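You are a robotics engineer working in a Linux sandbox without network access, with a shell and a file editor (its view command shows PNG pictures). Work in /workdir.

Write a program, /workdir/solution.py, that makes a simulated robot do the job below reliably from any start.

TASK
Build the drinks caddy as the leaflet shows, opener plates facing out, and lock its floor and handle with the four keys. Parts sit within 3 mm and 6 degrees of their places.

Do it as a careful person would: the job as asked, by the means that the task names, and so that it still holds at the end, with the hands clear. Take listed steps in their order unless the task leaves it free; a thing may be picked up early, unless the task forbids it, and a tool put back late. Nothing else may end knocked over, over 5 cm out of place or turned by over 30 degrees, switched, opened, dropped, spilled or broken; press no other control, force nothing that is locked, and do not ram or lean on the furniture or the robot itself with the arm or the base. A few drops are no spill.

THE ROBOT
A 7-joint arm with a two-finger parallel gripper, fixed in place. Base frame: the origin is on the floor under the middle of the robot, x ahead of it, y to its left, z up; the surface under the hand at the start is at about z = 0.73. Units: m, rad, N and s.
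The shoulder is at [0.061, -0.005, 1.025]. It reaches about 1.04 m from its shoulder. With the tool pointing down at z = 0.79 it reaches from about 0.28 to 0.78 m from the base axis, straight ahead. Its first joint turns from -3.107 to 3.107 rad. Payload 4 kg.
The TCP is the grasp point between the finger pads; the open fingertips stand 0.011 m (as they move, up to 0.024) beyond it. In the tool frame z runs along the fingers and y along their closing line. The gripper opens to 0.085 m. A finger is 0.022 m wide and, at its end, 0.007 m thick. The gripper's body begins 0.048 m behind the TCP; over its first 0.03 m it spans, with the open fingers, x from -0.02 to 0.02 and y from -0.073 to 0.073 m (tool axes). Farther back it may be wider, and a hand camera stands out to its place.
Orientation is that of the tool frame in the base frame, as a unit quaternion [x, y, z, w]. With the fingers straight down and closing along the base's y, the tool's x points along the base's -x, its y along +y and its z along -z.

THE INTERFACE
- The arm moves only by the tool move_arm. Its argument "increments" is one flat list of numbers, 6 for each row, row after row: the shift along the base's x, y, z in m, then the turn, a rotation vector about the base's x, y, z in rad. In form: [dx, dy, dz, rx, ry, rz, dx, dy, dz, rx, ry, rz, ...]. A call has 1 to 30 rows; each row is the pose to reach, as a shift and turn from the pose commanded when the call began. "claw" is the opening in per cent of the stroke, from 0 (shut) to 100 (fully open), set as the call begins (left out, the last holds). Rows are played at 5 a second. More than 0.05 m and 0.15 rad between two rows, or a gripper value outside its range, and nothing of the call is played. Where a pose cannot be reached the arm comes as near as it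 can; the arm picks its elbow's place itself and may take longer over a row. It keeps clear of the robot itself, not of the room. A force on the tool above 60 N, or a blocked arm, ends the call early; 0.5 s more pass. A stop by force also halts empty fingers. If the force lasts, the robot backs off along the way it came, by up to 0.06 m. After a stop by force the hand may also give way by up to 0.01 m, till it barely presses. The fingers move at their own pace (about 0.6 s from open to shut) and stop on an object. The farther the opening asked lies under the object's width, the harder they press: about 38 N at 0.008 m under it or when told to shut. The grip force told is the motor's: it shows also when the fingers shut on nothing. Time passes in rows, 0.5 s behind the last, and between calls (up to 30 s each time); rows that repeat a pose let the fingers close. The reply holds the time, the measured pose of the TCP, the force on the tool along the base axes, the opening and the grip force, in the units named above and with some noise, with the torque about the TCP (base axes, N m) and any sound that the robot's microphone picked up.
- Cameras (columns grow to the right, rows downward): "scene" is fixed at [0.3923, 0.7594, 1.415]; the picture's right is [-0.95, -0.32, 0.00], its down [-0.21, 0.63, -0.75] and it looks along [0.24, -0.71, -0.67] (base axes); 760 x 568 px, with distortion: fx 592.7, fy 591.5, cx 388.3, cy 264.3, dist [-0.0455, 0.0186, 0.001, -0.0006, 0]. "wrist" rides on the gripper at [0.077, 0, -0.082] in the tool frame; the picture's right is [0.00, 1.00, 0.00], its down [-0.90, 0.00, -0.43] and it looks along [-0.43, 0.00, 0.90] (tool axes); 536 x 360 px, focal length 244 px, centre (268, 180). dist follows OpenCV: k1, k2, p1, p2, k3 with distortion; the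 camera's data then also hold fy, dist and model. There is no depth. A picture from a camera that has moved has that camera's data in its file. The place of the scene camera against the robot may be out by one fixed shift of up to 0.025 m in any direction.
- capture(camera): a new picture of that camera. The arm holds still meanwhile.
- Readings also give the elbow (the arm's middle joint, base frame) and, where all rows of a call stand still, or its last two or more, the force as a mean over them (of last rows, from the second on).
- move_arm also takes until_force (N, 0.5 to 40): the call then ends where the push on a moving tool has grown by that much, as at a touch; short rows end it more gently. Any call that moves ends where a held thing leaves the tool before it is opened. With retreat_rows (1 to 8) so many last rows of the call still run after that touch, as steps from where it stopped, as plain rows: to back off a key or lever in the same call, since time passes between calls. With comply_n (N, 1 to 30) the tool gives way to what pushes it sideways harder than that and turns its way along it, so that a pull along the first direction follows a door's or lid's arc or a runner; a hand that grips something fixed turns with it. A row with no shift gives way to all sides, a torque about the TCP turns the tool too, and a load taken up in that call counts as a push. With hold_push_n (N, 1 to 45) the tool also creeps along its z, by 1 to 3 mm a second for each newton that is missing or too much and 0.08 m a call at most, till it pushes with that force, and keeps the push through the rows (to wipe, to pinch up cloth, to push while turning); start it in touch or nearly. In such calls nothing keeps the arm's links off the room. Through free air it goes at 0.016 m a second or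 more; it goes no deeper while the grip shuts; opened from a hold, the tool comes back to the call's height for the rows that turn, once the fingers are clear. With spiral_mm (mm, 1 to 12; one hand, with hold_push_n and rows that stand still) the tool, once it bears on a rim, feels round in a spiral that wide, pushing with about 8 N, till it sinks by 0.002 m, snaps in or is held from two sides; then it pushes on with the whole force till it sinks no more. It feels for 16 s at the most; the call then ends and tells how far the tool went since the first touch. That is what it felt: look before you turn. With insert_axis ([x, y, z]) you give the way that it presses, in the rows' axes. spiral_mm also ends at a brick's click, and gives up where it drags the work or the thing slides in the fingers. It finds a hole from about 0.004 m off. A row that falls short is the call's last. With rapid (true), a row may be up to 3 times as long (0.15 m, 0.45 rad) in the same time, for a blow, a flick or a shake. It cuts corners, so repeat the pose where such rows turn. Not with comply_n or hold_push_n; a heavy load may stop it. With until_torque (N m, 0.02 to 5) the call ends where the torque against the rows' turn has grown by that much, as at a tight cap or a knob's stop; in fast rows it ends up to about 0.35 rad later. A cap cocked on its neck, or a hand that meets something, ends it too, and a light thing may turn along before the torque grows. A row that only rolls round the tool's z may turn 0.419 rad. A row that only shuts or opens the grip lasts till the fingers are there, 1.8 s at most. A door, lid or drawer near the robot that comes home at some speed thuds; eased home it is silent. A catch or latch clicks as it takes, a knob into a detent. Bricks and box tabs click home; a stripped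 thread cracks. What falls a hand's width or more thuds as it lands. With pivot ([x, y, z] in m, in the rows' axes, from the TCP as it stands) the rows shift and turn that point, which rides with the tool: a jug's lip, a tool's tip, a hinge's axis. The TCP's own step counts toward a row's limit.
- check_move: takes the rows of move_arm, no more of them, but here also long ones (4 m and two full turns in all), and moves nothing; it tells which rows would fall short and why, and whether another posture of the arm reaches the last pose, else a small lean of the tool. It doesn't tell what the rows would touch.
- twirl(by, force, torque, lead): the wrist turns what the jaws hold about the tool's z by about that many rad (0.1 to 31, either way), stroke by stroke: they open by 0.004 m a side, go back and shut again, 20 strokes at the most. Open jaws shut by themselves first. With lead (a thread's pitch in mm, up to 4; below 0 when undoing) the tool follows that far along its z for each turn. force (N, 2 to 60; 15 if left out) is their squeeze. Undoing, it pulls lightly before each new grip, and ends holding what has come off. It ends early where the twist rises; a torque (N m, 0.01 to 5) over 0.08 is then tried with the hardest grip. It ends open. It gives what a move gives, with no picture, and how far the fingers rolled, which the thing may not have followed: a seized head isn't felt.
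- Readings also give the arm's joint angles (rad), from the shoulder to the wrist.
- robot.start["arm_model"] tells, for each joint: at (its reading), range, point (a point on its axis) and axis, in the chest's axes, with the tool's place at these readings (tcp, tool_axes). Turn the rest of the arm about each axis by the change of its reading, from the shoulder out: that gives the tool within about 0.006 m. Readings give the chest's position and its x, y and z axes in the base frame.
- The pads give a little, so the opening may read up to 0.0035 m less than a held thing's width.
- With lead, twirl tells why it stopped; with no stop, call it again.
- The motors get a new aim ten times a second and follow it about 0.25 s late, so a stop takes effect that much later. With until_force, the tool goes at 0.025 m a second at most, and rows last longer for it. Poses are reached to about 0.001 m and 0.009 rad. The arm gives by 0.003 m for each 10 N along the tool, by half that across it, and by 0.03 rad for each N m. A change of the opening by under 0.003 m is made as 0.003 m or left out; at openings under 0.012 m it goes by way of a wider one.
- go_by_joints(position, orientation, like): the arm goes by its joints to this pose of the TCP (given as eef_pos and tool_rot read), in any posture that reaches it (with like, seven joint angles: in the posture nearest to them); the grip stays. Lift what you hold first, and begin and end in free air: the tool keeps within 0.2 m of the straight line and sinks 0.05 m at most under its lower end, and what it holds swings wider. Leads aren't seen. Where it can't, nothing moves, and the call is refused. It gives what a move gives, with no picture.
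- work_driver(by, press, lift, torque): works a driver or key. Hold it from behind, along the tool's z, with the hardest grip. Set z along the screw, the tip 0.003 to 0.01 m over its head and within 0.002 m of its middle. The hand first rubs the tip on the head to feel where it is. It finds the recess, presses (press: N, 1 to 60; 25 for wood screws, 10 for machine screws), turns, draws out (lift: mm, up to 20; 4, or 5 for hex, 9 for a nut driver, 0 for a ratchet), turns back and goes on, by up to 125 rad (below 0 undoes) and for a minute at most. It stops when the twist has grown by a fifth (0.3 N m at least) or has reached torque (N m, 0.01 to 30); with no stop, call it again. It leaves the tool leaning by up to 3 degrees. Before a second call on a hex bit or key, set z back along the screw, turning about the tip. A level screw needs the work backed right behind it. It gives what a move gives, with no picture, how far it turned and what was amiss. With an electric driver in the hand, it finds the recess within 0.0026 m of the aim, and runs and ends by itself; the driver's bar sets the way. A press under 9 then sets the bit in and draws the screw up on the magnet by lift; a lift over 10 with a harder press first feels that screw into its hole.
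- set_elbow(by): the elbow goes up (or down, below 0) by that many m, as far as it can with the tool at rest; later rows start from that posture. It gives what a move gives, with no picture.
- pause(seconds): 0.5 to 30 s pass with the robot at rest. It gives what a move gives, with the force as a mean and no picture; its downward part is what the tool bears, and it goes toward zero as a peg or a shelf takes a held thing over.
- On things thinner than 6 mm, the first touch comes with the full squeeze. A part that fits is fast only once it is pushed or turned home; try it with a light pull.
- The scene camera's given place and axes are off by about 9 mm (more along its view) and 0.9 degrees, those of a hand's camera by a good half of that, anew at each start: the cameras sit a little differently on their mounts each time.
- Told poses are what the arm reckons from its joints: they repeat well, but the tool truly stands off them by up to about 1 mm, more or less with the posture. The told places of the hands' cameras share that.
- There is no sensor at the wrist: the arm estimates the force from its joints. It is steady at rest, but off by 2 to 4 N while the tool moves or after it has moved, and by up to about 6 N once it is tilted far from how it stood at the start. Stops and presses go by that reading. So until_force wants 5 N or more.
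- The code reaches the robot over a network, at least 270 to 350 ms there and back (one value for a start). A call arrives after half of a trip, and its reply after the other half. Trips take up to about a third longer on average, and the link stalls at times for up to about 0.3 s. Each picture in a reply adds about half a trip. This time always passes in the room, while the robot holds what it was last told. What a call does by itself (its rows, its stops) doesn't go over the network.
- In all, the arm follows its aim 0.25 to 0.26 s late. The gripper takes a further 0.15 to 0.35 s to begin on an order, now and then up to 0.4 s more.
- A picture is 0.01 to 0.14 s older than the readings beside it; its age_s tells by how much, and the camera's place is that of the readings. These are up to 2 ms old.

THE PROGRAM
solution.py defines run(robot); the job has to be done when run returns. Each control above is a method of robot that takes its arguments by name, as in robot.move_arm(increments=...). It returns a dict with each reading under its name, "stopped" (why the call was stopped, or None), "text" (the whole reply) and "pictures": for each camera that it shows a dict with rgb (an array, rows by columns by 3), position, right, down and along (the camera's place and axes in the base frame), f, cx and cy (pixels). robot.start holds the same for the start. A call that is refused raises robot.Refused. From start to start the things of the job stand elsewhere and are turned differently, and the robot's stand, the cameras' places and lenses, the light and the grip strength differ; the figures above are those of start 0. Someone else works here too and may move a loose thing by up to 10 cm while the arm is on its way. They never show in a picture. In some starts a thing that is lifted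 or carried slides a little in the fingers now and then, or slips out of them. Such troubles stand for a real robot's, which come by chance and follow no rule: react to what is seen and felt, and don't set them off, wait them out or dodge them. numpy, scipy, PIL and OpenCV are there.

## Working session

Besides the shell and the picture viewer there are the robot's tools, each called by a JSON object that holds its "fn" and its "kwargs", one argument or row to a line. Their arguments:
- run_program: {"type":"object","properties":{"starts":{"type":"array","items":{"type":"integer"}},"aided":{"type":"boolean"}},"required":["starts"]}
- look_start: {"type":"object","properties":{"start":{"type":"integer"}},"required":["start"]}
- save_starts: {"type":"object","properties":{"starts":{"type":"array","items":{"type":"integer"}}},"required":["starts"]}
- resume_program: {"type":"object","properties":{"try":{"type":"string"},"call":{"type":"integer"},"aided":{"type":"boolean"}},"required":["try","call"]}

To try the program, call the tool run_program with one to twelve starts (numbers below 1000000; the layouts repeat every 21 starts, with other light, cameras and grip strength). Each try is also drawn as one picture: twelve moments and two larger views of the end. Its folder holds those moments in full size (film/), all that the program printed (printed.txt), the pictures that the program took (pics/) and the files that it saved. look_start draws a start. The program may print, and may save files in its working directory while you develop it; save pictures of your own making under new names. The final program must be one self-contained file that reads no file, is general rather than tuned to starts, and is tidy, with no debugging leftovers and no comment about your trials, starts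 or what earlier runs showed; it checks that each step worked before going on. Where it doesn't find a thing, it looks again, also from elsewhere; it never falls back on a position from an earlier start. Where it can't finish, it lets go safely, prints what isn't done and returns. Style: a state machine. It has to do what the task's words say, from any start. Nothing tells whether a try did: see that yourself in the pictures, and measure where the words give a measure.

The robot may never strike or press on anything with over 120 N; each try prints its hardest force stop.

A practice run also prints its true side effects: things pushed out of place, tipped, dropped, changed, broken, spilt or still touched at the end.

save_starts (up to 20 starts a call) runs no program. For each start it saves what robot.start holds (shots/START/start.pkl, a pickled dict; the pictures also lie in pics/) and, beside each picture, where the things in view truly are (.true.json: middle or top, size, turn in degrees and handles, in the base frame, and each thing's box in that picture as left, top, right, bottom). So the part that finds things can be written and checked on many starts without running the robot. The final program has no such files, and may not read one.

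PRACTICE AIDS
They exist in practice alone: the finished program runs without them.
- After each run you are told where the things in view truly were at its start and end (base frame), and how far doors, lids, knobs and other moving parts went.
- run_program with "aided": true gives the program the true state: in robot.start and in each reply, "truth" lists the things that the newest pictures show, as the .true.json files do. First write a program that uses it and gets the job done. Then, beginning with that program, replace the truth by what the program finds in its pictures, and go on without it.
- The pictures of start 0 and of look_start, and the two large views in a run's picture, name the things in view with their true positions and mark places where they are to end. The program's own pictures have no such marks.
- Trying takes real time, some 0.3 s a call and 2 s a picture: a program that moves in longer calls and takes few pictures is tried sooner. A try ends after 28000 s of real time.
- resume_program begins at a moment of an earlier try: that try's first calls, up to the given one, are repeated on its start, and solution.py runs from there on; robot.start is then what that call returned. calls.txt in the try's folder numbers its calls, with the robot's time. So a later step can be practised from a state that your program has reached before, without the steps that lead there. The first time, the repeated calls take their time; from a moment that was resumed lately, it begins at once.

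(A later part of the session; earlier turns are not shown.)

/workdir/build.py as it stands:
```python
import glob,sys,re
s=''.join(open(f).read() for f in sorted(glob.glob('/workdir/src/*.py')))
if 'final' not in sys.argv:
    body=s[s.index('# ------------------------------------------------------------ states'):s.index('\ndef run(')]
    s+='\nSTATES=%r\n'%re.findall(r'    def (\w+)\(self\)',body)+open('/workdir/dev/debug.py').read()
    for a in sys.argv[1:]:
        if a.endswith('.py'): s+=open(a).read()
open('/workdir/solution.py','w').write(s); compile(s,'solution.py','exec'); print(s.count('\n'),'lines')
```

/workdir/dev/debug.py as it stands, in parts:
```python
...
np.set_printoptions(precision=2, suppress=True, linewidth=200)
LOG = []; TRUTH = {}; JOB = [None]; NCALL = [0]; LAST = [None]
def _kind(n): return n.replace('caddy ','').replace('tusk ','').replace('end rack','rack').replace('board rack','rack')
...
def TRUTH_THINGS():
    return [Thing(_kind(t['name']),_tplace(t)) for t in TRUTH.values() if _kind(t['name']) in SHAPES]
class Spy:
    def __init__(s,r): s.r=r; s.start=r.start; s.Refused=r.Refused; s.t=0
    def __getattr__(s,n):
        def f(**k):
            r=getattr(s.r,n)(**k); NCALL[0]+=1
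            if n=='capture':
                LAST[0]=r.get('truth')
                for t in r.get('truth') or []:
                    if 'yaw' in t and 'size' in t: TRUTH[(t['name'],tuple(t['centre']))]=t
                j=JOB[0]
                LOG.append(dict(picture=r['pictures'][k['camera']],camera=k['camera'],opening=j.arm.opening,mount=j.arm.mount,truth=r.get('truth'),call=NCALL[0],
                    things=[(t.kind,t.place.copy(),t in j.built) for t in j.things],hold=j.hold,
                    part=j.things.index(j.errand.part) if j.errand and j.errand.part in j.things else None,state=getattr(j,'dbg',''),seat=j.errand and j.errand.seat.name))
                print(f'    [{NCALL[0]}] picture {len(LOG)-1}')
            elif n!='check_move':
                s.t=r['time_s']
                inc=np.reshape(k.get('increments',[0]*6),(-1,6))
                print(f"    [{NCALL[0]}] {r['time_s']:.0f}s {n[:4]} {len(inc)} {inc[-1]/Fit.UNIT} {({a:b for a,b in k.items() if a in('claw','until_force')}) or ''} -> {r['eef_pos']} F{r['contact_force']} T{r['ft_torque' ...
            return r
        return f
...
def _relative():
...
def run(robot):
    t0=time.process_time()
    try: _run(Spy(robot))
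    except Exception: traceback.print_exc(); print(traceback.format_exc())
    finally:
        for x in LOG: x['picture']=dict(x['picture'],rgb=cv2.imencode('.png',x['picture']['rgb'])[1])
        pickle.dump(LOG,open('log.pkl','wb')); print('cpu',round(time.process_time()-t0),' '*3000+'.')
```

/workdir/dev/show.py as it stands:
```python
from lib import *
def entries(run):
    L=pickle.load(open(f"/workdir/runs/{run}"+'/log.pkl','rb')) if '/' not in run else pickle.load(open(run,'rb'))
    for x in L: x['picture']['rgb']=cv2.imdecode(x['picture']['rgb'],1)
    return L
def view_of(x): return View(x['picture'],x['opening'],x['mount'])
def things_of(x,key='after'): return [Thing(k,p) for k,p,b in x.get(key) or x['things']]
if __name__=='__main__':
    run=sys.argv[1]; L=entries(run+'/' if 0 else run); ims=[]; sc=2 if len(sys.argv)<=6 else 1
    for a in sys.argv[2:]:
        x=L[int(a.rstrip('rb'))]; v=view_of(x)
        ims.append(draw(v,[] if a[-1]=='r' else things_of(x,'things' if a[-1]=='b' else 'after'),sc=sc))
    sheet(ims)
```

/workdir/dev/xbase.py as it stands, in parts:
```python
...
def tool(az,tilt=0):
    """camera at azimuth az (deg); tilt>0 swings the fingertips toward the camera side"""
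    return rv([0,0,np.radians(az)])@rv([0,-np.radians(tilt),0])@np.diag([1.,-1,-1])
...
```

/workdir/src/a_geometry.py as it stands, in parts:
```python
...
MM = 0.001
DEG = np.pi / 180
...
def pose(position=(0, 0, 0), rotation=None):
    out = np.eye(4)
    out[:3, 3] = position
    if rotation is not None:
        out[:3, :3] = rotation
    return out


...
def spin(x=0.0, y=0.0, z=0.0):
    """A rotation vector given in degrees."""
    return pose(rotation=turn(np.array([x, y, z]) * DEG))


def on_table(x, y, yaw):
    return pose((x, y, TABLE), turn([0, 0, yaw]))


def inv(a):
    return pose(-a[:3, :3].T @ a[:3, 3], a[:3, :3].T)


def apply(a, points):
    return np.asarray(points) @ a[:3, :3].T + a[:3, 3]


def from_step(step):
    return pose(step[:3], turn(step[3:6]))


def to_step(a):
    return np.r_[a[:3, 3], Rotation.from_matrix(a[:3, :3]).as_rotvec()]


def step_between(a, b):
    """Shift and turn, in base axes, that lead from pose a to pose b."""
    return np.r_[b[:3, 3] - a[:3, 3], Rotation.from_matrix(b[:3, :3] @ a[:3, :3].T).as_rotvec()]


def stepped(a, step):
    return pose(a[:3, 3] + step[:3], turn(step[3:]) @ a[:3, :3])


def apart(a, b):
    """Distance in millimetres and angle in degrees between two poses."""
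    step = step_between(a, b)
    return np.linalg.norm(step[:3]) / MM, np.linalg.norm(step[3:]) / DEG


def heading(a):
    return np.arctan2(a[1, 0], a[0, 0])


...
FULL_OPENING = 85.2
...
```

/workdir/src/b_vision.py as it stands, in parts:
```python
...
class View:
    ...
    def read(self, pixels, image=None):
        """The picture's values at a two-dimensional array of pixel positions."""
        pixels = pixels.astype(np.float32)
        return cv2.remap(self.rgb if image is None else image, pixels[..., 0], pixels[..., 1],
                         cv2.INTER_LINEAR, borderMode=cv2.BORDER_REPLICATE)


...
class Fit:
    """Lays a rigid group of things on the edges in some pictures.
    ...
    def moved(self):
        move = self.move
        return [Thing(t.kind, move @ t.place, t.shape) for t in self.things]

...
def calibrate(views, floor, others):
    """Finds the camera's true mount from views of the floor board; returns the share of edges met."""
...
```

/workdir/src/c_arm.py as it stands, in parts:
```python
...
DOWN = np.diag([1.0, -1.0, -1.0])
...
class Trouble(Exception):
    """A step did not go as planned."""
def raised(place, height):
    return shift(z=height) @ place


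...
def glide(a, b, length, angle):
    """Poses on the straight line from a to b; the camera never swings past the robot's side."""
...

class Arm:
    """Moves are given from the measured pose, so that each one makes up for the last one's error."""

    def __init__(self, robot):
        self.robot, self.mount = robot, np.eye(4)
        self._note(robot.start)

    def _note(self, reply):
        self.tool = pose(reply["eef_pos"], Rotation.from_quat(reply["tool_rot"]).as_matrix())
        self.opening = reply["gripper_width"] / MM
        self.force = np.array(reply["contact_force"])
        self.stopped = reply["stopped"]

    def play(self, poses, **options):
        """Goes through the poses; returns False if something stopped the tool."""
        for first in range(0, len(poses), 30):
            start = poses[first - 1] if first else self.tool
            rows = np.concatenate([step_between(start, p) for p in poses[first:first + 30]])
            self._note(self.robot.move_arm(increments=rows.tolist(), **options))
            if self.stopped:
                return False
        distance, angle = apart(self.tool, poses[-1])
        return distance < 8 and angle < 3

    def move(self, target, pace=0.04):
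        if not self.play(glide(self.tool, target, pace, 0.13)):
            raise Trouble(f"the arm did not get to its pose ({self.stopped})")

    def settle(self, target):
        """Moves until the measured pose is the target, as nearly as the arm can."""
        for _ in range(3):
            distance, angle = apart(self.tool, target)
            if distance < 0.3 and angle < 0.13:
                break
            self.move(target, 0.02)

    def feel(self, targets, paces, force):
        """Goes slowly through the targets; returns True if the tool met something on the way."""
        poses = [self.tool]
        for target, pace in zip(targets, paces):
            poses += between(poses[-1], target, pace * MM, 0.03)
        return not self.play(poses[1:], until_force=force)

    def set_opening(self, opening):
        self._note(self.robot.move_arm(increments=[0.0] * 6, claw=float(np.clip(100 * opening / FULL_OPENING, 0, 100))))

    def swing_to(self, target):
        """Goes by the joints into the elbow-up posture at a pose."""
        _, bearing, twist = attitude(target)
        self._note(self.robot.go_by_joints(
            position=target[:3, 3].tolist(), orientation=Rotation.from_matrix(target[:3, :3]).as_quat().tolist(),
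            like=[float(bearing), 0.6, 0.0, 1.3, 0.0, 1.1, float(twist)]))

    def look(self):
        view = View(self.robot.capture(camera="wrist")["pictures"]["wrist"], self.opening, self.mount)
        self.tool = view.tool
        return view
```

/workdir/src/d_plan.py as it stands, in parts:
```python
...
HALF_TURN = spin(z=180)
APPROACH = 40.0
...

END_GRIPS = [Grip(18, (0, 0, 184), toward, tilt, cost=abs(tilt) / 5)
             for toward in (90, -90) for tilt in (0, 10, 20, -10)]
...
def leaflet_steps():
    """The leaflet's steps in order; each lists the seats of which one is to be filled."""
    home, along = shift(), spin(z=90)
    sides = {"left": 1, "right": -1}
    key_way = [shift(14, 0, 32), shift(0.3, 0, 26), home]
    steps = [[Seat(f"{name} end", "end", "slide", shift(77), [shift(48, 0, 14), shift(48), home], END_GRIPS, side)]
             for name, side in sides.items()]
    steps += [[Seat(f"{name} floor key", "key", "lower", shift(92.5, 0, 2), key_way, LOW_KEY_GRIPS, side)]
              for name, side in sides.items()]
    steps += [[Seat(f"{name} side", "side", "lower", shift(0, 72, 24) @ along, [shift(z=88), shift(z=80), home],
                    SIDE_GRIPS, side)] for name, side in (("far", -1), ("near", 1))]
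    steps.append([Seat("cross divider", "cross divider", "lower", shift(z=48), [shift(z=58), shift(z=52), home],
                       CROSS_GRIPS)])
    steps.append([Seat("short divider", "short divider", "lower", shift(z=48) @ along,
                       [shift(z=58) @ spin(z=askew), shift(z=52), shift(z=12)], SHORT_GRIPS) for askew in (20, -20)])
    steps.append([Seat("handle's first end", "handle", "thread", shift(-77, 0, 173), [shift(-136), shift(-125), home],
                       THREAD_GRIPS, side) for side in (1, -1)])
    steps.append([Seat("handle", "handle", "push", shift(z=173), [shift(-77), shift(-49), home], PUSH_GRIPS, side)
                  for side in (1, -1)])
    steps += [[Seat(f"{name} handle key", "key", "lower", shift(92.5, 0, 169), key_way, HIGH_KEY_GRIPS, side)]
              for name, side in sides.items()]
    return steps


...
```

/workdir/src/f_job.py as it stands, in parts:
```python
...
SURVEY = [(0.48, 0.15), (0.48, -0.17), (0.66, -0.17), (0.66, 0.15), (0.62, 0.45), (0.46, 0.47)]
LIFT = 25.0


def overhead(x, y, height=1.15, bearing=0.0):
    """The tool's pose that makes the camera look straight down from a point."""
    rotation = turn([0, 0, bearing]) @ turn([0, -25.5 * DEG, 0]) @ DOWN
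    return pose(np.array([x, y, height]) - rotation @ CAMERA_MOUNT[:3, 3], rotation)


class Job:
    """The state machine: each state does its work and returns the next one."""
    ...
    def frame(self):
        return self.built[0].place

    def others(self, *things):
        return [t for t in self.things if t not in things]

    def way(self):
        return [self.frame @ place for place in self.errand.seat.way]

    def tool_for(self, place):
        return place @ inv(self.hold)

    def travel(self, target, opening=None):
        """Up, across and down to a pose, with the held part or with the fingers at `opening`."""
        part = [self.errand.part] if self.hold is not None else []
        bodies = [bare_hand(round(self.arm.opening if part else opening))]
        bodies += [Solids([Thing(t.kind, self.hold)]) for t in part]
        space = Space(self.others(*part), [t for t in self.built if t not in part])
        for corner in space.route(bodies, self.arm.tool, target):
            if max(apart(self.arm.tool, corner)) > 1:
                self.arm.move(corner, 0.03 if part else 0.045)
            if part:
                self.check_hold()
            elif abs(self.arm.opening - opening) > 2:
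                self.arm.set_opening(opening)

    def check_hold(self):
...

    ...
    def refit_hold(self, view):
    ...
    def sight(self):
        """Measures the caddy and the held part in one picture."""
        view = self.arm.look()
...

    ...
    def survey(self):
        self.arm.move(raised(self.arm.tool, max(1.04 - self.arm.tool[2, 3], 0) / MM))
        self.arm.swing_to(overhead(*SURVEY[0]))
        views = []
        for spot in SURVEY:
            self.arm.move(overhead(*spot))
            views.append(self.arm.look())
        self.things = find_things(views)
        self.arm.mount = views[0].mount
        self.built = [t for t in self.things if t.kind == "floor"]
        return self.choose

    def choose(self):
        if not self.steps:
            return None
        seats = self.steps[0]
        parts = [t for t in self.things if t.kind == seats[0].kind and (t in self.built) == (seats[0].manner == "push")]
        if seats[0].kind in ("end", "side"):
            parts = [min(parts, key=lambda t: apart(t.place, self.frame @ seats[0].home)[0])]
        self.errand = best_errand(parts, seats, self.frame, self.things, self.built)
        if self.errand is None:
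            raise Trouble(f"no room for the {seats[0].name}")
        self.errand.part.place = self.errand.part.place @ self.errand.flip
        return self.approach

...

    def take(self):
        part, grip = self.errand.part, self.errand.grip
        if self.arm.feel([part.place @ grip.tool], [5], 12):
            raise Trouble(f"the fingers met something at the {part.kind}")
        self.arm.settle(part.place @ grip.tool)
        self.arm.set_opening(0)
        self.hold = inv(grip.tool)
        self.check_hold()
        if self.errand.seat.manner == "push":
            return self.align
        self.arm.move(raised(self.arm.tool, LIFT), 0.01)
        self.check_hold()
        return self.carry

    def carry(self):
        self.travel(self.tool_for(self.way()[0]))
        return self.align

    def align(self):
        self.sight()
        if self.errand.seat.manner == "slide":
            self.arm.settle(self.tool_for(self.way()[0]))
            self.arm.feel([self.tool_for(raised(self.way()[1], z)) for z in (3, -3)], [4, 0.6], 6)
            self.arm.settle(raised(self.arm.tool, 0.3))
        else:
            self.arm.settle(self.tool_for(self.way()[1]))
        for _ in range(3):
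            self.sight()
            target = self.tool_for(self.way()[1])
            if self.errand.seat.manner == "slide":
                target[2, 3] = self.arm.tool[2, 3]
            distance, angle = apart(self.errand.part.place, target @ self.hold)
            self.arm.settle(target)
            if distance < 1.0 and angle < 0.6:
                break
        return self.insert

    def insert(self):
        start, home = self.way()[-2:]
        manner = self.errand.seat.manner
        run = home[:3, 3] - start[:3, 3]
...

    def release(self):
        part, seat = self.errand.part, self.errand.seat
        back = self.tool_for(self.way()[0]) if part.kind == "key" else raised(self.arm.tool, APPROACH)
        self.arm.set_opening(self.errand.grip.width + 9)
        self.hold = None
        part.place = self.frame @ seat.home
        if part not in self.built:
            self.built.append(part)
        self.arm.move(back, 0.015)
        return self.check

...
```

```bash
cd /workdir; python - <<'E'
p='src/c_arm.py'; s=open(p).read()
old=s[s.index('class Arm:'):s.index('    def set_opening(')]
new='''class Arm:
    """`tool` is the measured pose and `aim` the commanded one, which is reckoned along."""

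    def __init__(self, robot):
        self.robot, self.mount = robot, np.eye(4)
        self._note(robot.start)
        self.aim = self.tool

    def _note(self, reply):
        self.tool = pose(reply["eef_pos"], Rotation.from_quat(reply["tool_rot"]).as_matrix())
        self.opening = reply["gripper_width"] / MM
        self.force = np.array(reply["contact_force"])
        self.stopped = reply["stopped"]

    def play(self, poses, **options):
        """Goes through the poses; returns False if something stopped the tool."""
        for first in range(0, len(poses), 30):
            batch = poses[first:first + 30]
            rows = np.concatenate([step_between(self.aim, p) for p in batch])
            self._note(self.robot.move_arm(increments=rows.tolist(), **options))
            distance, angle = apart(self.tool, batch[-1])
            if self.stopped or distance > 8 or angle > 3:
                self.aim = self.tool
                return False
            self.aim = stepped(batch[-1], 0.3 * step_between(batch[-1], self.tool))
        return True

    def move(self, target, pace=0.04):
        if not self.play(glide(self.aim, target, pace, 0.13)):
            raise Trouble(f"the arm did not get to its pose ({self.stopped})")

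    def shifted(self, vector):
        return pose(vector) @ self.aim

    def settle(self, target, point=(0, 0, 0)):
        """Brings a point of the tool's frame exactly to where it lies at the target pose."""
        distance, angle = apart(self.tool, target)
        if distance > 5 or angle > 0.5:
            self.move(target, 0.02)
        goal = apply(target, point) - self.tool[:3, :3] @ point
        if np.linalg.norm(goal - self.tool[:3, 3]) > 0.4 * MM:
            self.move(self.shifted(goal - self.aim[:3, 3]))

    def feel(self, direction, marks, paces, force):
        """Goes slowly past marks (mm) along a direction; returns True if the tool met something."""
        distances = [0.0]
        for mark, pace in zip(marks, paces):
            count = int(np.ceil(abs(mark - distances[-1]) / pace))
            distances += list(np.linspace(distances[-1], mark, count + 1)[1:])
        return not self.play([self.shifted(np.multiply(direction, d * MM)) for d in distances[1:]], until_force=force)

'''
s=s.replace(old,new)
s=s.replace('''float(twist)]))
''','''float(twist)]))
        self.aim = self.tool
''')
open(p,'w').write(s)

p='src/f_job.py'; s=open(p).read()
old=s[s.index("        self.things = find_things(views)"):s.index("    def choose(")]
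new='''        floor = find_floor(views)
        x, y = floor.place[:2, 3]
        for bearing, tilt in ((70, 20), (-70, 10)):
            self.arm.move(overhead(x - 0.03, y, 1.12, bearing, tilt))
            views.append(self.arm.look())
        calibrate(views, floor, [])
        self.things, self.built = [floor] + find_things(views, floor), [floor]
        self.travel(overhead(*floor.place[:2, 3] + (0.03, 0), 0.95, 0, 10), FULL_OPENING)
        views.append(self.arm.look())
        calibrate(views, floor, self.others(floor))
        self.arm.mount = views[0].mount
        return self.choose

'''
s=s.replace(old,new)
old=s[s.index("def overhead("):s.index("    return pose(np.array([x, y, height])")]
s=s.replace(old,'''def overhead(x, y, height=1.15, bearing=0.0, tilt=25.5):
    """The tool's pose that puts the camera at a point; with the usual tilt it looks straight down."""
    rotation = (spin(z=bearing) @ spin(y=-tilt))[:3, :3] @ DOWN
''')
old=s[s.index("    def take("):s.index("    def release(")]
new='''    def take(self):
        part, grip = self.errand.part, self.errand.grip
        if self.arm.feel(-UP, [APPROACH], [5], 12):
            raise Trouble(f"the fingers met something at the {part.kind}")
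        resting = inv(self.arm.tool) @ part.place
        self.arm.set_opening(0)
        slack = to_step(resting @ grip.tool) * (1, 0, 1, 0, 1, 0)
        self.hold = from_step(slack) @ inv(grip.tool)
        self.check_hold()
        if self.errand.seat.manner == "push":
            return self.align
        self.arm.move(raised(self.arm.aim, LIFT), 0.01)
        self.check_hold()
        return self.carry

    def carry(self):
        self.travel(self.tool_for(self.way()[0]))
        return self.align

    def align(self):
        seat = self.errand.seat
        self.sight()
        if seat.manner == "slide":
            self.arm.settle(self.tool_for(self.way()[0]), self.lead())
            self.arm.feel(-UP, [11, 17], [4, 0.6], 6)
            self.arm.move(raised(self.arm.aim, 0.3))
        else:
            self.arm.settle(self.tool_for(self.way()[1]), self.lead())
        for _ in range(3):
            self.sight()
            target = self.tool_for(self.way()[1])
            if seat.manner == "slide":
                target[2, 3] = self.arm.tool[2, 3]
            error = np.linalg.norm(apply(target, self.lead()) - apply(self.arm.tool, self.lead())) / MM
            self.arm.settle(target, self.lead())
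            if error < 1.2:
                break
        return self.insert

    def insert(self):
        start, home = self.way()[-2:]
        manner = self.errand.seat.manner
        run = (home[:3, 3] - start[:3, 3]) / MM
        length = np.linalg.norm(run)
        beyond = {"lower": 2.0, "slide": 2.0, "thread": 0.0, "push": 0.0}[manner] * (self.errand.part.kind != "short divider")
        self.arm.feel(run / length, [10, length - 4, length + beyond], [1.5, 5, 1.5], 8)
        self.check_hold()
        lead = apply(self.hold @ inv(home) @ self.arm.tool @ self.hold, (0, 0, 0)) if 0 else None
        short = (home[:3, 3] - self.errand.part.place[:3, 3]) @ run / length / MM
        print("    short", round(short, 1))
        if short > 4.5:
            raise Trouble(f"the {self.errand.seat.name} stops {short:.0f} mm short")
        return self.release

'''
s=s.replace(old,new)
s=s.replace("        lead = apply(self.hold @ inv(home) @ self.arm.tool @ self.hold, (0, 0, 0)) if 0 else None\n","")
s=s.replace('''    def travel(self''','''    def lead(self):
        """The point of the held part that enters first, in the tool's frame."""
        return apply(self.hold, LEADS.get(self.errand.part.kind, (0, 0, 0)))

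    def travel(self''')
s=s.replace("LIFT = 25.0\n","LIFT = 25.0\nUP = np.array([0.0, 0.0, 1.0])\nLEADS = {\"end\": (0, 0, 0.018), \"handle\": (0.112, 0, 0.009)}\n")
s=s.replace("raised(self.arm.tool, APPROACH)\n","raised(self.arm.aim, APPROACH)\n")
open(p,'w').write(s)

p='dev/debug.py'; s=open(p).read()
s=s.replace("LOG = [];","_F=open('dbg.txt','w'); _print=print\ndef print(*a): _print(*a,file=_F); _F.flush()\nLOG = [];")
s=s.replace("traceback.print_exc(); print(traceback.format_exc())","_print(traceback.format_exc()[-600:]); print(traceback.format_exc())")
s=s.replace(",' '*3000+'.')",")\n        _print(''.join(l for l in open('dbg.txt') if l.startswith(('!!','Not','Done')))[-500:])")
s=s.replace("{r['stopped'] or ''}","{(r['stopped'] or '')[:60]}").replace("({a:b for a,b in k.items() if a in('claw','until_force')}) or ''","' '.join(f'{a[0]}{b:.0f}' for a,b in k.items() if a in('claw','until_force'))")
open(p,'w').write(s)
E
cat > src/e_find.py <<'E'


def find_floor(views):
    floor = [t for t in TRUTH_THINGS() if t.kind == "floor"][0]
    if floor.place[1, 0] < 0:
        floor.place = floor.place @ HALF_TURN
    return floor


def find_things(views, floor):
    return [t for t in TRUTH_THINGS() if t.kind != "floor"]
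E
python build.py
```

```text
1145 lines
```

{"fn": "run_program", "kwargs": {
  "starts": [1,14,16],
  "aided": true
}}

```text
start 1: the program ran to its end; ended at 116 s after 70 calls; force stops 0; side effects: caddy end1 is still touched; picture: runs/011_start1/film.png
truly, at the start (base frame, m): caddy floor middle [0.56, 0.07, 0.742], turned -102.0 degrees; caddy end middle [0.49, 0.378, 0.844], turned 89.0 degrees; caddy side middle [0.491, 0.434, 0.774], turned -91.0 degrees; cross divider middle [0.492, 0.486, 0.762], turned -91.0 degrees; caddy end middle [0.614, -0.124, 0.844], turned -93.0 degrees; caddy side middle [0.611, -0.18, 0.774], turned -93.0 degrees; short divider middle [0.608, -0.232, 0.762], turned -93.0 degrees; caddy handle middle [0.643, 0.368, 0.739], turned -80.0 degrees; tusk key middle [0.44, 0.31, 0.751], turned 69.0 degrees; tusk key middle [0.374, 0.329, 0.751], turned 132.0 degrees; tusk key middle [0.424, 0.031, 0.751], turned 42.0 degrees; tusk key middle [0.349, -0.051, 0.751], turned 25.0 degrees; end rack middle [0.491, 0.43, 0.743], turned -91.0 degrees; key block middle [0.368, 0.12, 0.742], turned -90.0 degrees
truly, at the end (base frame, m): caddy floor middle [0.559, 0.061, 0.742], turned -102.0 degrees; caddy end middle [0.577, 0.144, 0.836], turned 77.0 degrees; caddy side middle [0.491, 0.434, 0.774], turned -91.0 degrees; cross divider middle [0.492, 0.486, 0.762], turned -91.0 degrees; caddy end middle [0.542, -0.027, 0.858], turned -101.0 degrees; caddy side middle [0.611, -0.18, 0.774], turned -93.0 degrees; short divider middle [0.608, -0.232, 0.762], turned -93.0 degrees; caddy handle middle [0.643, 0.368, 0.739], turned -80.0 degrees; tusk key middle [0.44, 0.31, 0.751], turned 69.0 degrees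; tusk key middle [0.374, 0.329, 0.751], turned 132.0 degrees; tusk key middle [0.424, 0.031, 0.751], turned 42.0 degrees; tusk key middle [0.349, -0.051, 0.751], turned 25.0 degrees; board rack middle [0.611, -0.176, 0.743], turned -93.0 degrees; key block middle [0.368, 0.12, 0.742], turned -90.0 degrees; caddy leaflet middle [0.813, 0.158, 0.863], turned -89.0 degrees
!! trouble in insert : the end is not in the fingers
Not done: the end is not in the fingers

start 14: the program ran to its end; ended at 137 s after 83 calls; force stops 0; side effects: caddy key2 is still touched; picture: runs/011_start14/film.png
truly, at the start (base frame, m): caddy floor middle [0.545, 0.233, 0.742], turned 85.0 degrees; caddy end middle [0.571, 0.424, 0.844], turned 105.0 degrees; caddy side middle [0.556, 0.478, 0.774], turned -75.0 degrees; cross divider middle [0.542, 0.528, 0.762], turned -75.0 degrees; caddy end middle [0.549, -0.092, 0.844], turned -94.0 degrees; caddy side middle [0.546, -0.148, 0.774], turned -94.0 degrees; short divider middle [0.542, -0.2, 0.762], turned -94.0 degrees; caddy handle middle [0.675, 0.085, 0.739], turned -93.0 degrees; tusk key middle [0.423, 0.503, 0.751], turned -101.0 degrees; tusk key middle [0.361, 0.16, 0.751], turned 21.0 degrees; tusk key middle [0.42, -0.126, 0.751], turned -112.0 degrees; tusk key middle [0.405, 0.455, 0.751], turned -73.0 degrees; key block middle [0.418, 0.17, 0.742], turned -90.0 degrees; end rack middle [0.557, 0.474, 0.743], turned -75.0 degrees; caddy leaflet middle [0.863, 0.211, 0.863], turned -84.0 degrees
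truly, at the end (base frame, m): caddy floor middle [0.543, 0.19, 0.742], turned 87.0 degrees; caddy end middle [0.55, 0.311, 0.836], turned 86.0 degrees; caddy side middle [0.556, 0.478, 0.774], turned -75.0 degrees; cross divider middle [0.542, 0.528, 0.762], turned -75.0 degrees; caddy end middle [0.54, 0.159, 0.86], turned -94.0 degrees; caddy side middle [0.546, -0.148, 0.774], turned -94.0 degrees; short divider middle [0.542, -0.2, 0.762], turned -94.0 degrees; caddy handle middle [0.675, 0.085, 0.739], turned -93.0 degrees; tusk key middle [0.423, 0.503, 0.751], turned -101.0 degrees; tusk key middle [0.361, 0.16, 0.751], turned 21.0 degrees; tusk key middle [0.419, -0.126, 0.776], turned -113.0 degrees; tusk key middle [0.405, 0.455, 0.751], turned -73.0 degrees; board rack middle [0.546, -0.144, 0.743], turned -94.0 degrees; key block middle [0.418, 0.17, 0.742], turned -90.0 degrees; oil bottle middle [0.708, -0.38, 0.767], turned -90.0 degrees
!! trouble in carry : no clear way for the arm
Not done: no clear way for the arm

start 16: the program ran to its end; ended at 103 s after 64 calls; force stops 0; side effects: caddy end1 is still touched; picture: runs/011_start16/film.png
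truly, at the start (base frame, m): caddy floor middle [0.52, 0.049, 0.742], turned -91.0 degrees; caddy end middle [0.592, 0.328, 0.844], turned 85.0 degrees; caddy side middle [0.596, 0.384, 0.774], turned -95.0 degrees; cross divider middle [0.601, 0.436, 0.762], turned -95.0 degrees; caddy end middle [0.576, -0.167, 0.844], turned -111.0 degrees; caddy side middle [0.556, -0.22, 0.774], turned -111.0 degrees; short divider middle [0.537, -0.268, 0.762], turned -111.0 degrees; caddy handle middle [0.637, 0.151, 0.739], turned 87.0 degrees; tusk key middle [0.413, 0.238, 0.751], turned 57.0 degrees; tusk key middle [0.452, -0.14, 0.751], turned -149.0 degrees; tusk key middle [0.397, -0.222, 0.751], turned 28.0 degrees; tusk key middle [0.413, -0.096, 0.751], turned -128.0 degrees; board rack middle [0.557, -0.216, 0.743], turned -111.0 degrees; oil bottle middle [0.658, -0.48, 0.767], turned -90.0 degrees; polishing cloth middle [0.48, -0.53, 0.751], its own corners [[0.392, -0.496, 0.739], [0.439, -0.539, 0.732], [0.442, -0.583, 0.755], [0.603, -0.443, 0.731]], 28% lying open; caddy leaflet middle [0.793, -0.023, 0.863], turned -96.0 degrees
truly, at the end (base frame, m): caddy floor middle [0.523, 0.067, 0.742], turned -93.0 degrees; caddy end middle [0.527, 0.144, 0.836], turned 87.0 degrees; caddy side middle [0.596, 0.384, 0.774], turned -95.0 degrees; cross divider middle [0.601, 0.436, 0.762], turned -95.0 degrees; caddy end middle [0.519, -0.055, 0.836], turned -92.0 degrees; caddy side middle [0.556, -0.22, 0.774], turned -111.0 degrees; short divider middle [0.537, -0.268, 0.762], turned -111.0 degrees; caddy handle middle [0.637, 0.151, 0.739], turned 87.0 degrees; tusk key middle [0.413, 0.238, 0.751], turned 57.0 degrees; tusk key middle [0.452, -0.14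, 0.751], turned -149.0 degrees; tusk key middle [0.397, -0.222, 0.751], turned 28.0 degrees; tusk key middle [0.413, -0.096, 0.751], turned -128.0 degrees; board rack middle [0.557, -0.216, 0.743], turned -111.0 degrees; key block middle [0.368, 0.07, 0.742], turned -90.0 degrees; caddy leaflet middle [0.793, -0.023, 0.863], turned -96.0 degrees
!! trouble in insert : the right end stops 26 mm short
Not done: the right end stops 26 mm short
```

```bash
cd /workdir; cat > d.sh <<'E'
#!/bin/bash
# d.sh run from-pattern count
grep -A${3:-30} -m1 -- "$2" /workdir/runs/$1/dbg.txt | tr -s ' ' | sed 's/\[ /[/g; s/ \]/]/g; s/ -\?0\. / 0 /g; s/ -\?0\. / 0 /g' | cut -c1-190
E
chmod +x d.sh; ./d.sh 011_start1 "== left end" 85 | grep -v picture; cd dev; python show.py 011_start1 9 10 11 15
```

```text
== left end: end at [0.49, 0.378, 0.738] merit 8.8 grip [0. 0 208.4] z [-0. 0 -1.]
 [22] 44s move 4 [-0.84 0.66 148.88 0.02 -0.02 -0.16] -> [0.5273, 0.0702, 1.007] F[0.0, 0.8, -1.8] T[-0.05, -0.04, -0.07] w85.3 el1.43 
 [23] 46s move 1 [0. 0 0 0 0 0.] c42 -> [0.5272, 0.0705, 1.0063] F[-0.1, 1.2, -1.6] T[-0.09, -0.08, -0.06] w36.0 el1.43 
 [24] 49s move 7 [-37.14 307.27 -0.18 -0.03 10.01 -0.79] -> [0.4911, 0.3771, 1.0073] F[-0.4, -0.1, 0.9] T[0.04, -0.03, 0.0] w36.0 el1.35 
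 [25] 51s move 1 [-0.33 0.27 -20.27 0 0.07 0.04] -> [0.4902, 0.3783, 0.9856] F[1.8, 0.2, -0.6] T[-0.07, 0.27, 0.0] w36.0 el1.35 
 refit end x1 score 0.89 n151 off [-0.05 0.07 -0.69 0.01 -0.02 -0.42] sd [0.12 0.12 0.17 0.03 0.03 0.08]
 [27] 53s move 1 [-0.08 -0.2 -0.45 0 0 0.] -> [0.4895, 0.3788, 0.9858] F[1.4, 0.1, 0.6] T[0.15, 0.13, -0.18] w36.0 el1.35 
 take
 [28] 55s move 8 [0. 0 -40. 0 0 0.] u12 -> [0.4898, 0.3783, 0.9449] F[0.2, -0.1, 1.1] T[0.08, -0.01, 0.08] w36.0 el1.34 
 [29] 57s move 1 [0. 0 0 0 0 0.] c0 -> [0.4897, 0.3784, 0.9453] F[0.1, 0.2, 1.3] T[0.04, -0.01, 0.08] w18.1 el1.34 
 [30] 58s move 3 [0. 0 25. 0 0 -0.] -> [0.4893, 0.3783, 0.9712] F[-0.7, 1.6, -4.9] T[-0.04, 0.07, -0.09] w18.1 el1.35 
 carry
 [31] 60s move 2 [-0.37 0.07 40.5 -0.06 0.11 -0.01] -> [0.489, 0.3783, 1.0109] F[0.7, 0.0, -4.0] T[0.1, 0.15, -0.01] w18.1 el1.35 
 [32] 62s move 8 [97.38 -186.15 0.09 0.1 -0.21 -11.36] -> [0.5871, 0.1924, 1.0106] F[0.0, 1.1, -2.7] T[-0.2, 0.25, -0.18] w18.1 el1.36 
 [33] 64s move 3 [-0.15 -0.08 -60.08 -0.08 -0.02 0.04] -> [0.5869, 0.1918, 0.9507] F[0.8, -0.1, -2.0] T[0.04, 0.29, 0.04] w18.1 el1.35 
 align
 refit_hold end x1 score 0.86 n166 off [-1.29 1. 1.42 0.07 0.62 -0.08] sd [0.1 0.07 0.11 0.08 0.07 0.15]
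 refit floor x1 score 0.90 n268 off [-0.44 -0.07 -0.55 -0.01 0.01 0.02] sd [0.11 0.07 0.16 0.03 0.03 0.03]
 [35] 65s move 1 [1.47 0.39 0.92 0.05 0.62 0.02] -> [0.5876, 0.1932, 0.9515] F[1.0, 1.1, -3.1] T[-0.14, 0.13, -0.12] w18.1 el1.35 
 [36] 66s move 1 [0.71 0.01 0.08 0 0 -0.] -> [0.5886, 0.1922, 0.952] F[-0.5, 0.5, -3.3] T[-0.01, -0.02, -0.1] w18.1 el1.35 
 [37] 70s move 13 [0. 0 -17. 0 0 0.] u6 -> [0.5887, 0.1927, 0.9381] F[0.0, 0.4, -1.9] T[-0.17, -0.01, -0.06] w18.1 el1.35 stopped in row 13: the force on the tool changed by as much 
 [38] 71s move 1 [0. 0 0.3 0 0 -0.] -> [0.5885, 0.1929, 0.9382] F[0.0, 0.3, -2.4] T[-0.12, 0.06, -0.08] w18.1 el1.35 
 refit_hold end x1 score 0.87 n164 off [0.05 -0.15 0 0.09 0.02 0.24] sd [0.1 0.1 0.11 0.1 0.06 0.2]
 refit floor x1 score 0.90 n326 off [0.07 -0.25 0.25 0 0.01 -0.05] sd [0.11 0.08 0.16 0.03 0.03 0.03]
 insert
 [40] 76s move 18 [-10.75 -48.83 0.01 0 0 0.] u8 -> [0.5777, 0.1435, 0.9382] F[1.2, 3.1, -4.1] T[-0.38, 0.35, 0.0] w18.1 el1.36 
 short -2.9
 release
 [41] 78s move 1 [0. 0 0 0 0 0.] c32 -> [0.5778, 0.1438, 0.9385] F[0.4, 1.3, 0.1] T[-0.27, 0.25, -0.1] w27.2 el1.36 
 [42] 79s move 3 [0. 0 40. 0 0 -0.] -> [0.5771, 0.1435, 0.9785] F[0.4, 1.6, -0.9] T[-0.08, 0.05, -0.17] w27.2 el1.37 
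 check
 refit floor x2 score 0.69 n374 off [-2.1 -1.35 0.43 -0.07 0.1 0.28] sd [0.09 0.08 0.16 0.02 0.02 0.04]
 truth floor [0.559, 0.061, 0.742] -102.0 t0: end[85, 0, 0]/-1/t0 key[-57, 126, 0]/-36/t0 leaflet[126, -134, 0]/-77/t0
 choose
== right end: end at [0.614, -0.124, 0.738] merit 8.9 grip [-0. 0 208.4] z [0. 0 -1.]
 [44] 81s move 1 [-0.39 -0.14 28.03 0.11 -0.16 0.01] -> [0.5774, 0.1432, 1.0069] F[0.5, 0.0, -1.2] T[0.02, 0.15, -0.04] w27.2 el1.38 
 [45] 82s move 1 [0. 0 0 0 0 0.] c42 -> [0.5774, 0.1432, 1.0068] F[0.6, 0.1, -1.0] T[0.02, 0.18, -0.04] w36.0 el1.38 
 [46] 85s move 6 [36.73 -267.46 -0.15 0.03 -0.23 9.54] -> [0.6144, -0.1236, 1.0059] F[0.8, 1.0, 0.3] T[-0.22, 0.2, 0.0] w36.0 el1.35 
 [47] 86s move 1 [-0.12 -0.12 -19.85 -0.11 -0.1 -0.08] -> [0.614, -0.1238, 0.9865] F[0.7, 1.9, -1.0] T[-0.24, 0.14, -0.15] w36.0 el1.35 
 refit end x1 score 0.89 n151 off [1.14 -0.53 -0.98 0.02 0.02 -0.11] sd [0.11 0.13 0.17 0.03 0.03 0.07]
 [49] 87s move 1 [-0.67 -1.23 -1.01 0 0 -0.] -> [0.6135, -0.1252, 0.9851] F[0.8, 0.9, -1.2] T[-0.12, 0.14, -0.1] w36.0 el1.35 
 take
 [50] 90s move 8 [0. 0 -40. 0 0 0.] u12 -> [0.6135, -0.1253, 0.9451] F[-0.5, -0.5, 0.8] T[0.04, 0.03, 0.22] w36.0 el1.35 
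 [51] 91s move 1 [0. 0 0 0 0 0.] c0 -> [0.6136, -0.1254, 0.9456] F[-0.4, -0.3, 1.4] T[0.03, -0.04, 0.1] w18.1 el1.35 
 [52] 93s move 3 [0. 0 25. 0 0 0.] -> [0.6135, -0.1248, 0.9704] F[0.6, 2.3, -4.6] T[-0.3, 0.01, -0.16] w18.1 el1.35 
 carry
 [53] 94s move 1 [0.06 0.29 20.1 0 0.03 0.02] -> [0.613, -0.1249, 0.9898] F[0.4, 1.3, -4.1] T[-0.24, 0.09, -0.23] w18.1 el1.35 
 [54] 96s move 4 [-78.62 70.35 0.18 0 -0.05 -9.31] -> [0.5346, -0.0543, 0.9904] F[-0.5, 0.6, -3.3] T[0.11, -0.04, -0.08] w18.1 el1.40 
 [55] 97s move 2 [0.04 -0.05 -38.6 -0.03 0.04 0.01] -> [0.5348, -0.055, 0.9563] F[-0.1, 0.6, 5.1] T[-0.23, 0.42, 0.18] w18.1 el1.40 
 align
 refit_hold end x1 score 0.87 n167 off [-0.39 0.61 0.72 0.46 0 0.51] sd [0.1 0.06 0.11 0.07 0.06 0.12]
 refit floor x2 score 0.55 n337 off [-2.9 -0.54 0.34 0.01 -0.01 0.44] sd [0.17 0.06 0.19 0.03 0.03 0.04]
 [57] 99s move 1 [1.36 -2.39 -0.32 -0.39 0.19 0.93] -> [0.5368, -0.0561, 0.9564] F[-2.2, 0.9, 6.6] T[0.27, 0.35, 0.01] w18.1 el1.40 
 [58] 100s move 1 [-0.07 -1.36 -1.07 0 0 -0.] -> [0.5371, -0.0572, 0.9557] F[-1.1, 2.5, 5.2] T[0.13, 0.26, 0.1] w18.1 el1.40 
 [59] 101s move 13 [0. 0 -17. 0 0 0.] u6 -> [0.5367, -0.057, 0.955] F[-1.4, 0.8, 5.7] T[0.24, 0.27, -0.18] w18.1 el1.40 stopped in row 3: the force on the tool changed by as much a
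 [60] 102s move 1 [0. 0 0.3 0 0 0.] -> [0.5366, -0.0574, 0.9544] F[-1.1, 0.6, 5.1] T[0.22, 0.25, -0.15] w18.1 el1.40 
 refit_hold end x1 score 0.87 n165 off [-0.03 0 -0.01 0.06 -0.04 -0.08] sd [0.1 0.1 0.11 0.09 0.06 0.2]
 refit floor x2 score 0.59 n399 off [3.88 -0.07 -2.42 0.01 0 -0.09] sd [0.12 0.08 0.17 0.03 0.03 0.04]
 [62] 104s move 1 [0.18 3.9 -0.48 -0.34 0.17 -0.33] -> [0.5369, -0.055, 0.9543] F[-1.1, -1.6, 4.9] T[0.11, 0.02, -0.13] w17.6 el1.40 
 [63] 105s move 1 [-0.75 1.61 0.07 0 0 -0.] -> [0.5371, -0.0542, 0.9546] F[-0.2, -1.8, 5.8] T[-0.08, -0.08, -0.02] w17.6 el1.40 
 refit_hold end x1 score 0.88 n164 off [-0.04 0 0.07 -0.05 0.03 0.07] sd [0.1 0.1 0.11 0.1 0.06 0.2]
 refit floor x2 score 0.59 n402 off [0.58 0.49 -0.96 -0.01 0 0.06] sd [0.12 0.08 0.17 0.03 0.03 0.04]
 [65] 107s move 1 [0.22 0.17 0.04 0.29 0.16 0.16] -> [0.5372, -0.0541, 0.955] F[0.8, -2.0, 5.7] T[-0.07, -0.22, -0.1] w17.6 el1.40 
 [66] 108s move 1 [-0.92 2.09 -0.13 0 0 -0.] -> [0.5368, -0.0525, 0.9548] F[0.7, -2.5, 6.7] T[-0.31, -0.23, -0.09] w17.6 el1.40 
 refit_hold end x1 score 0.86 n164 off [-0.07 0.02 0.05 -0.2 0.2 0.04] sd [0.1 0.1 0.11 0.1 0.06 0.2]
 refit floor x2 score 0.58 n401 off [0.36 -0.14 -0.6 0.01 0 -0.05] sd [0.13 0.08 0.17 0.03 0.03 0.04]
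 [68] 110s move 1 [0.71 -0.88 0.14 0.55 0.23 0.09] -> [0.5373, -0.053, 0.9555] F[-0.5, -0.1, 5.9] T[-0.5, -0.14, -0.22] w18.1 el1.40 
 [69] 111s move 1 [-0.72 1.8 -0.23 0 0 -0.] -> [0.537, -0.0516, 0.9555] F[0.5, -1.2, 6.1] T[-0.76, -0.19, -0.11] w18.1 el1.40 
 insert
 [70] 116s move 18 [10.21 48.95 -0.09 0 0 0.] u8 -> [0.5466, -0.0026, 0.9545] F[-0.9, -2.3, 7.5] T[-0.62, -0.13, 0.03] w22.0 el1.39 
!! trouble in insert : the end is not in the fingers
Not done: the end is not in the fingers
cpu 2
```

View /workdir/pics/a.png

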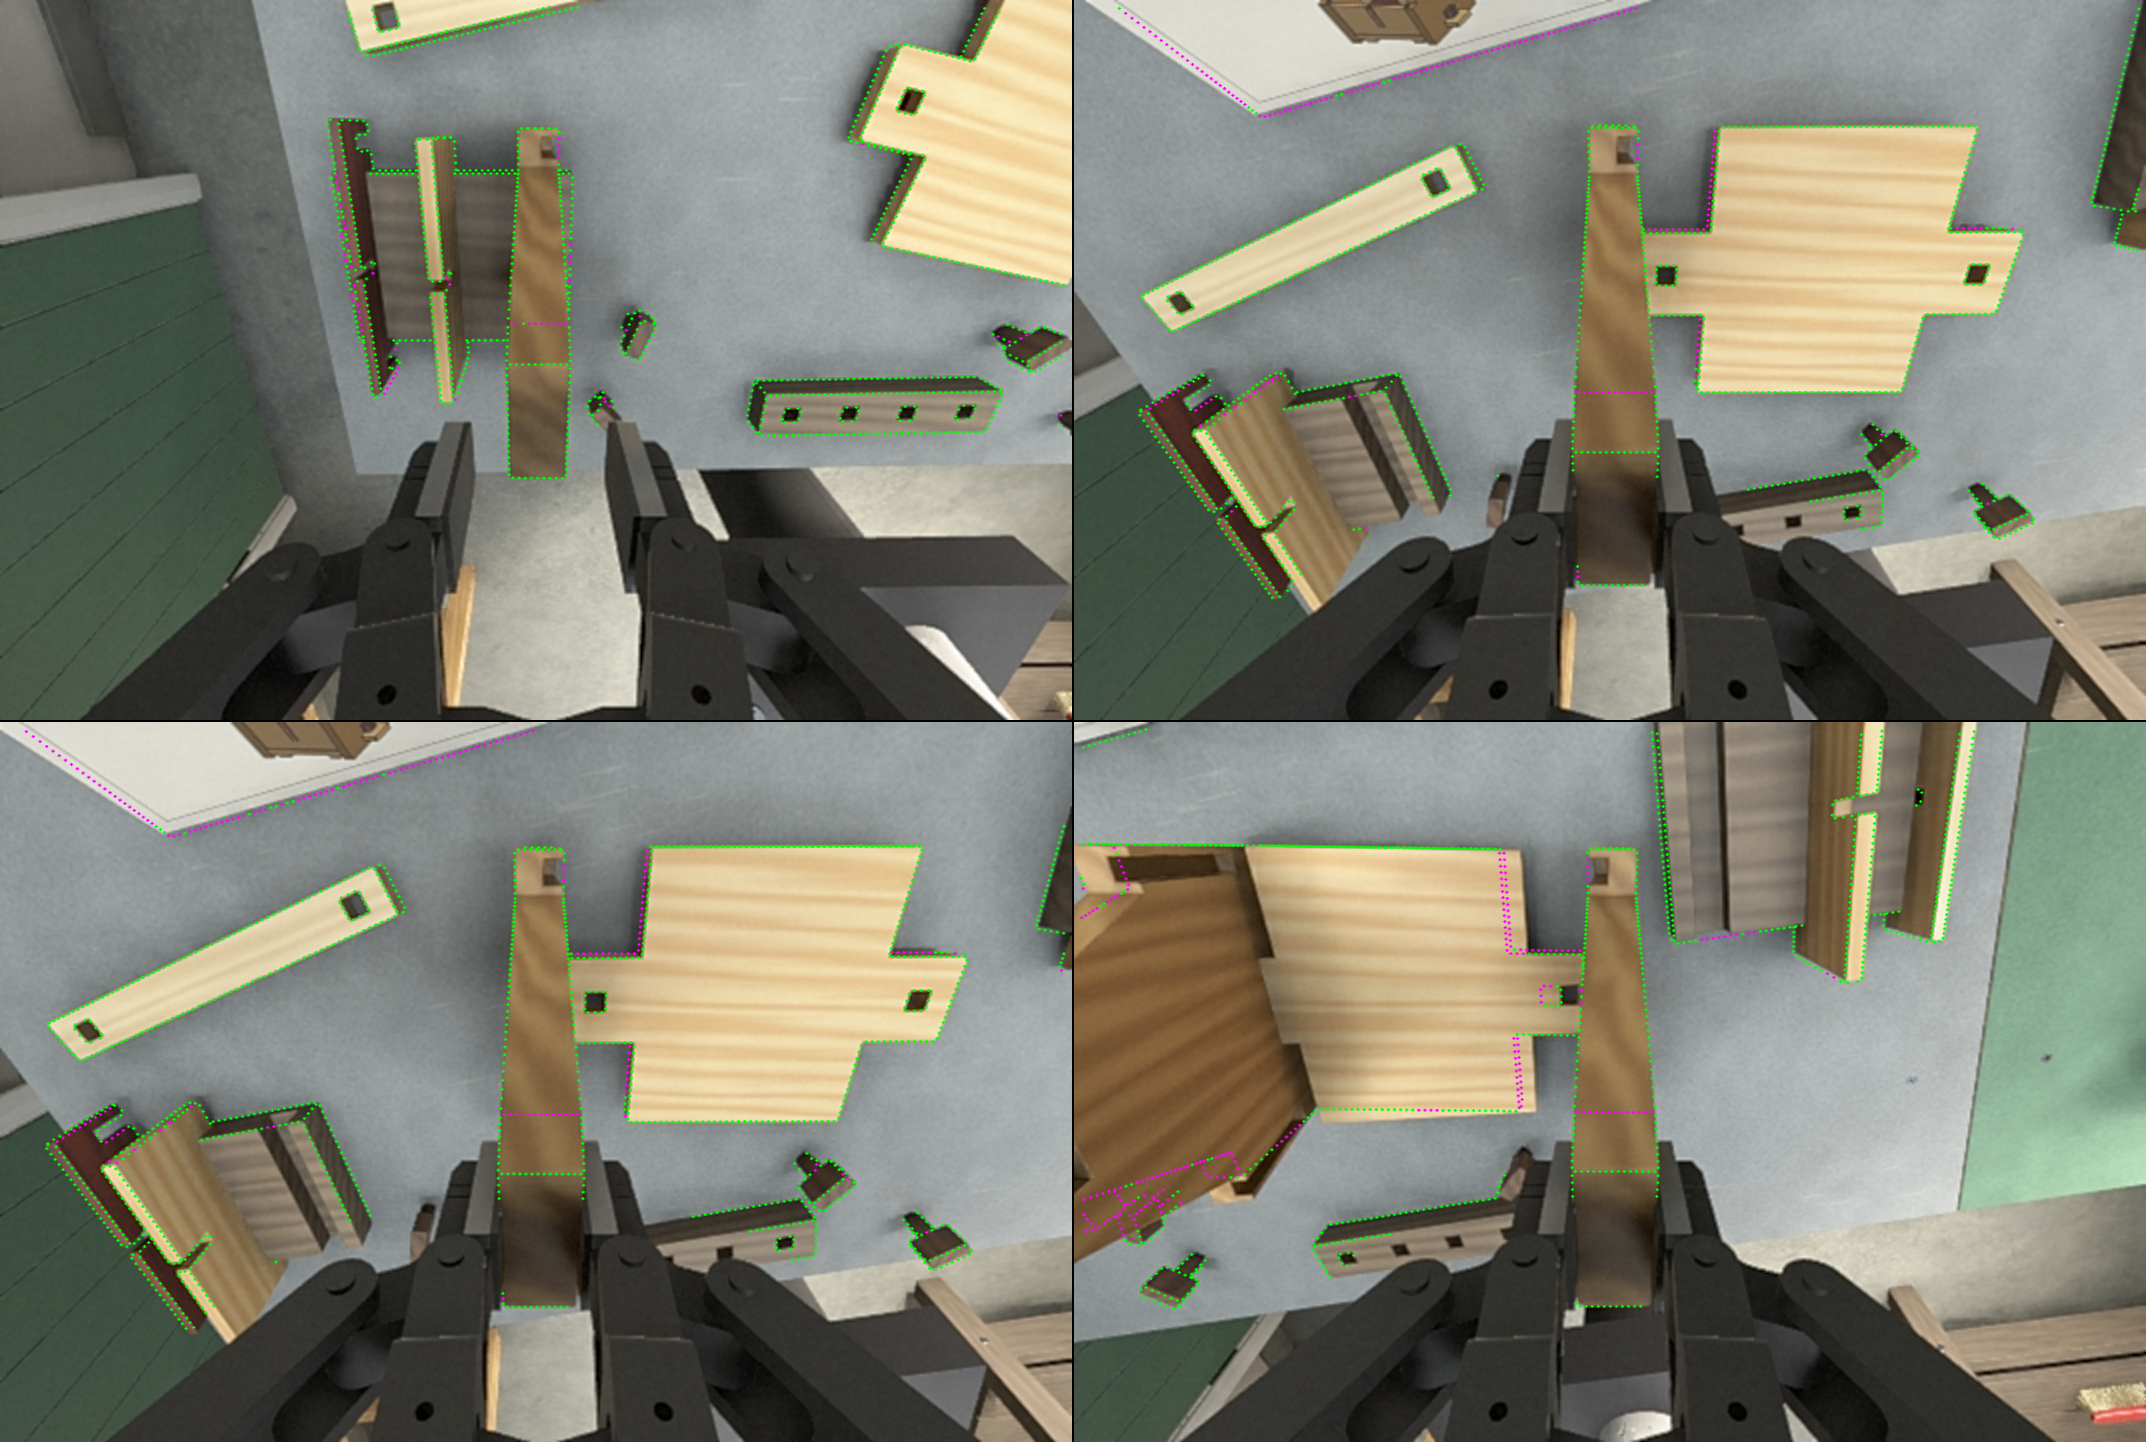

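```bash
cd /workdir; sed -i 's/Grip(18, (0, 0, 184)/Grip(18, (0, 0, 165)/; s/\[shift(48, 0, 14), shift(48), home\]/[shift(50, 0, 14), shift(50), home]/' src/d_plan.py
python - <<'E'
p='dev/debug.py'; s=open(p).read()
s=s.replace("-> {r['eef_pos']} F","-> {r['eef_pos']} R{s.rot(r)} F").replace("    def __getattr__(s,n):","""    def rot(s,r):
        R=Rotation.from_quat(r['tool_rot']); d=(R*getattr(s,'R',R).inv()).as_rotvec()/DEG; s.R=R; return d.round(1)
    def __getattr__(s,n):""")
open(p,'w').write(s)
E
cat > dev/x2.py <<'E'

WIGGLE=0.0
def _fit(self,view,t,seeds=(0,),axis=(1,0,0),span=6):
    best=None; p0=t.place.copy()
    for d in seeds:
        t.place=pose(np.multiply(axis,d*MM))@p0
        f=Fit([view],[t],self.others(t),t.place,[4,4,0.5,0.03,0.03,3],{0:span,1:6,5:4})
        if best is None or f.score>best[0]: best=(f.score,f.moved()[0].place,f.count)
    t.place=best[1]
    print('    fit',t.kind,round(best[0],2),best[2],'moved',to_step(inv(p0)@t.place)/Fit.UNIT,'rel',to_step(inv(self.errand.seat.home)@inv(self.frame)@t.place)/Fit.UNIT if t.kind=='end' else '')
    LOG[-1]['after']=[(t.kind,t.place.copy(),t in self.built) for t in self.things]
def align(self):
    JOB[0]=self
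    e=self.errand; part=e.part; arm=self.arm; floor=self.built[0]
    view=arm.look(); self.refit_hold(view); _fit(self,view,floor)
    arm.settle(self.tool_for(self.way()[0]),self.lead())
    arm.feel(-UP,[11,18],[4,0.6],6)
    self.check_hold()
    arm.set_opening(26)
    view=arm.look(); _fit(self,view,floor); 
    part.place=on_table(*part.place[:2,3],heading(part.place))
    _fit(self,view,part)
    hold=inv(view.tool)@part.place
    arm.set_opening(0)
    home=self.frame@e.seat.home
    off=to_step(inv(home)@part.place)/Fit.UNIT
    print('   hold y',hold[1,3]/MM,'rot',to_step(hold@e.grip.tool)/Fit.UNIT)
    def at(x,y,z=0.4): return pose(home[:3,:3]@(np.array([x-off[0],y-off[1],z])*MM))@arm.aim
    P=[at(off[0]-1.5,0),at(off[0]-3,0)]
    xs=np.arange(46,36,-1.0)
    P+=[at(x,WIGGLE*(-1)**k) for k,x in enumerate(xs)]
    P+=[at(x,0) for x in np.linspace(33,-3,10)]
    arm.play(P)
    self.check_hold()
    arm.set_opening(26); self.hold=None
    part.place=on_table(*part.place[:2,3],heading(part.place))
    view=arm.look(); _fit(self,view,part)
    _fit(self,view,floor,(0,12,24,36,48),-home[:3,0],7)
    for t in self.built[1:]: _fit(self,view,t,(0,12,24),-home[:3,0],7)
    self.built.append(part)
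    print('RESULT',[ (to_step(inv(self.frame)@t.place)/Fit.UNIT)[[0,1,5]] for t in self.built[1:]]); _relative()
    arm.move(raised(arm.aim,55),0.02)
    self.steps.pop(0)
    if len(self.built)==3: return None
    return self.choose
Job.align=align
APPROACH=55.0
E
python build.py dev/x2.py
```

```text
1194 lines
```

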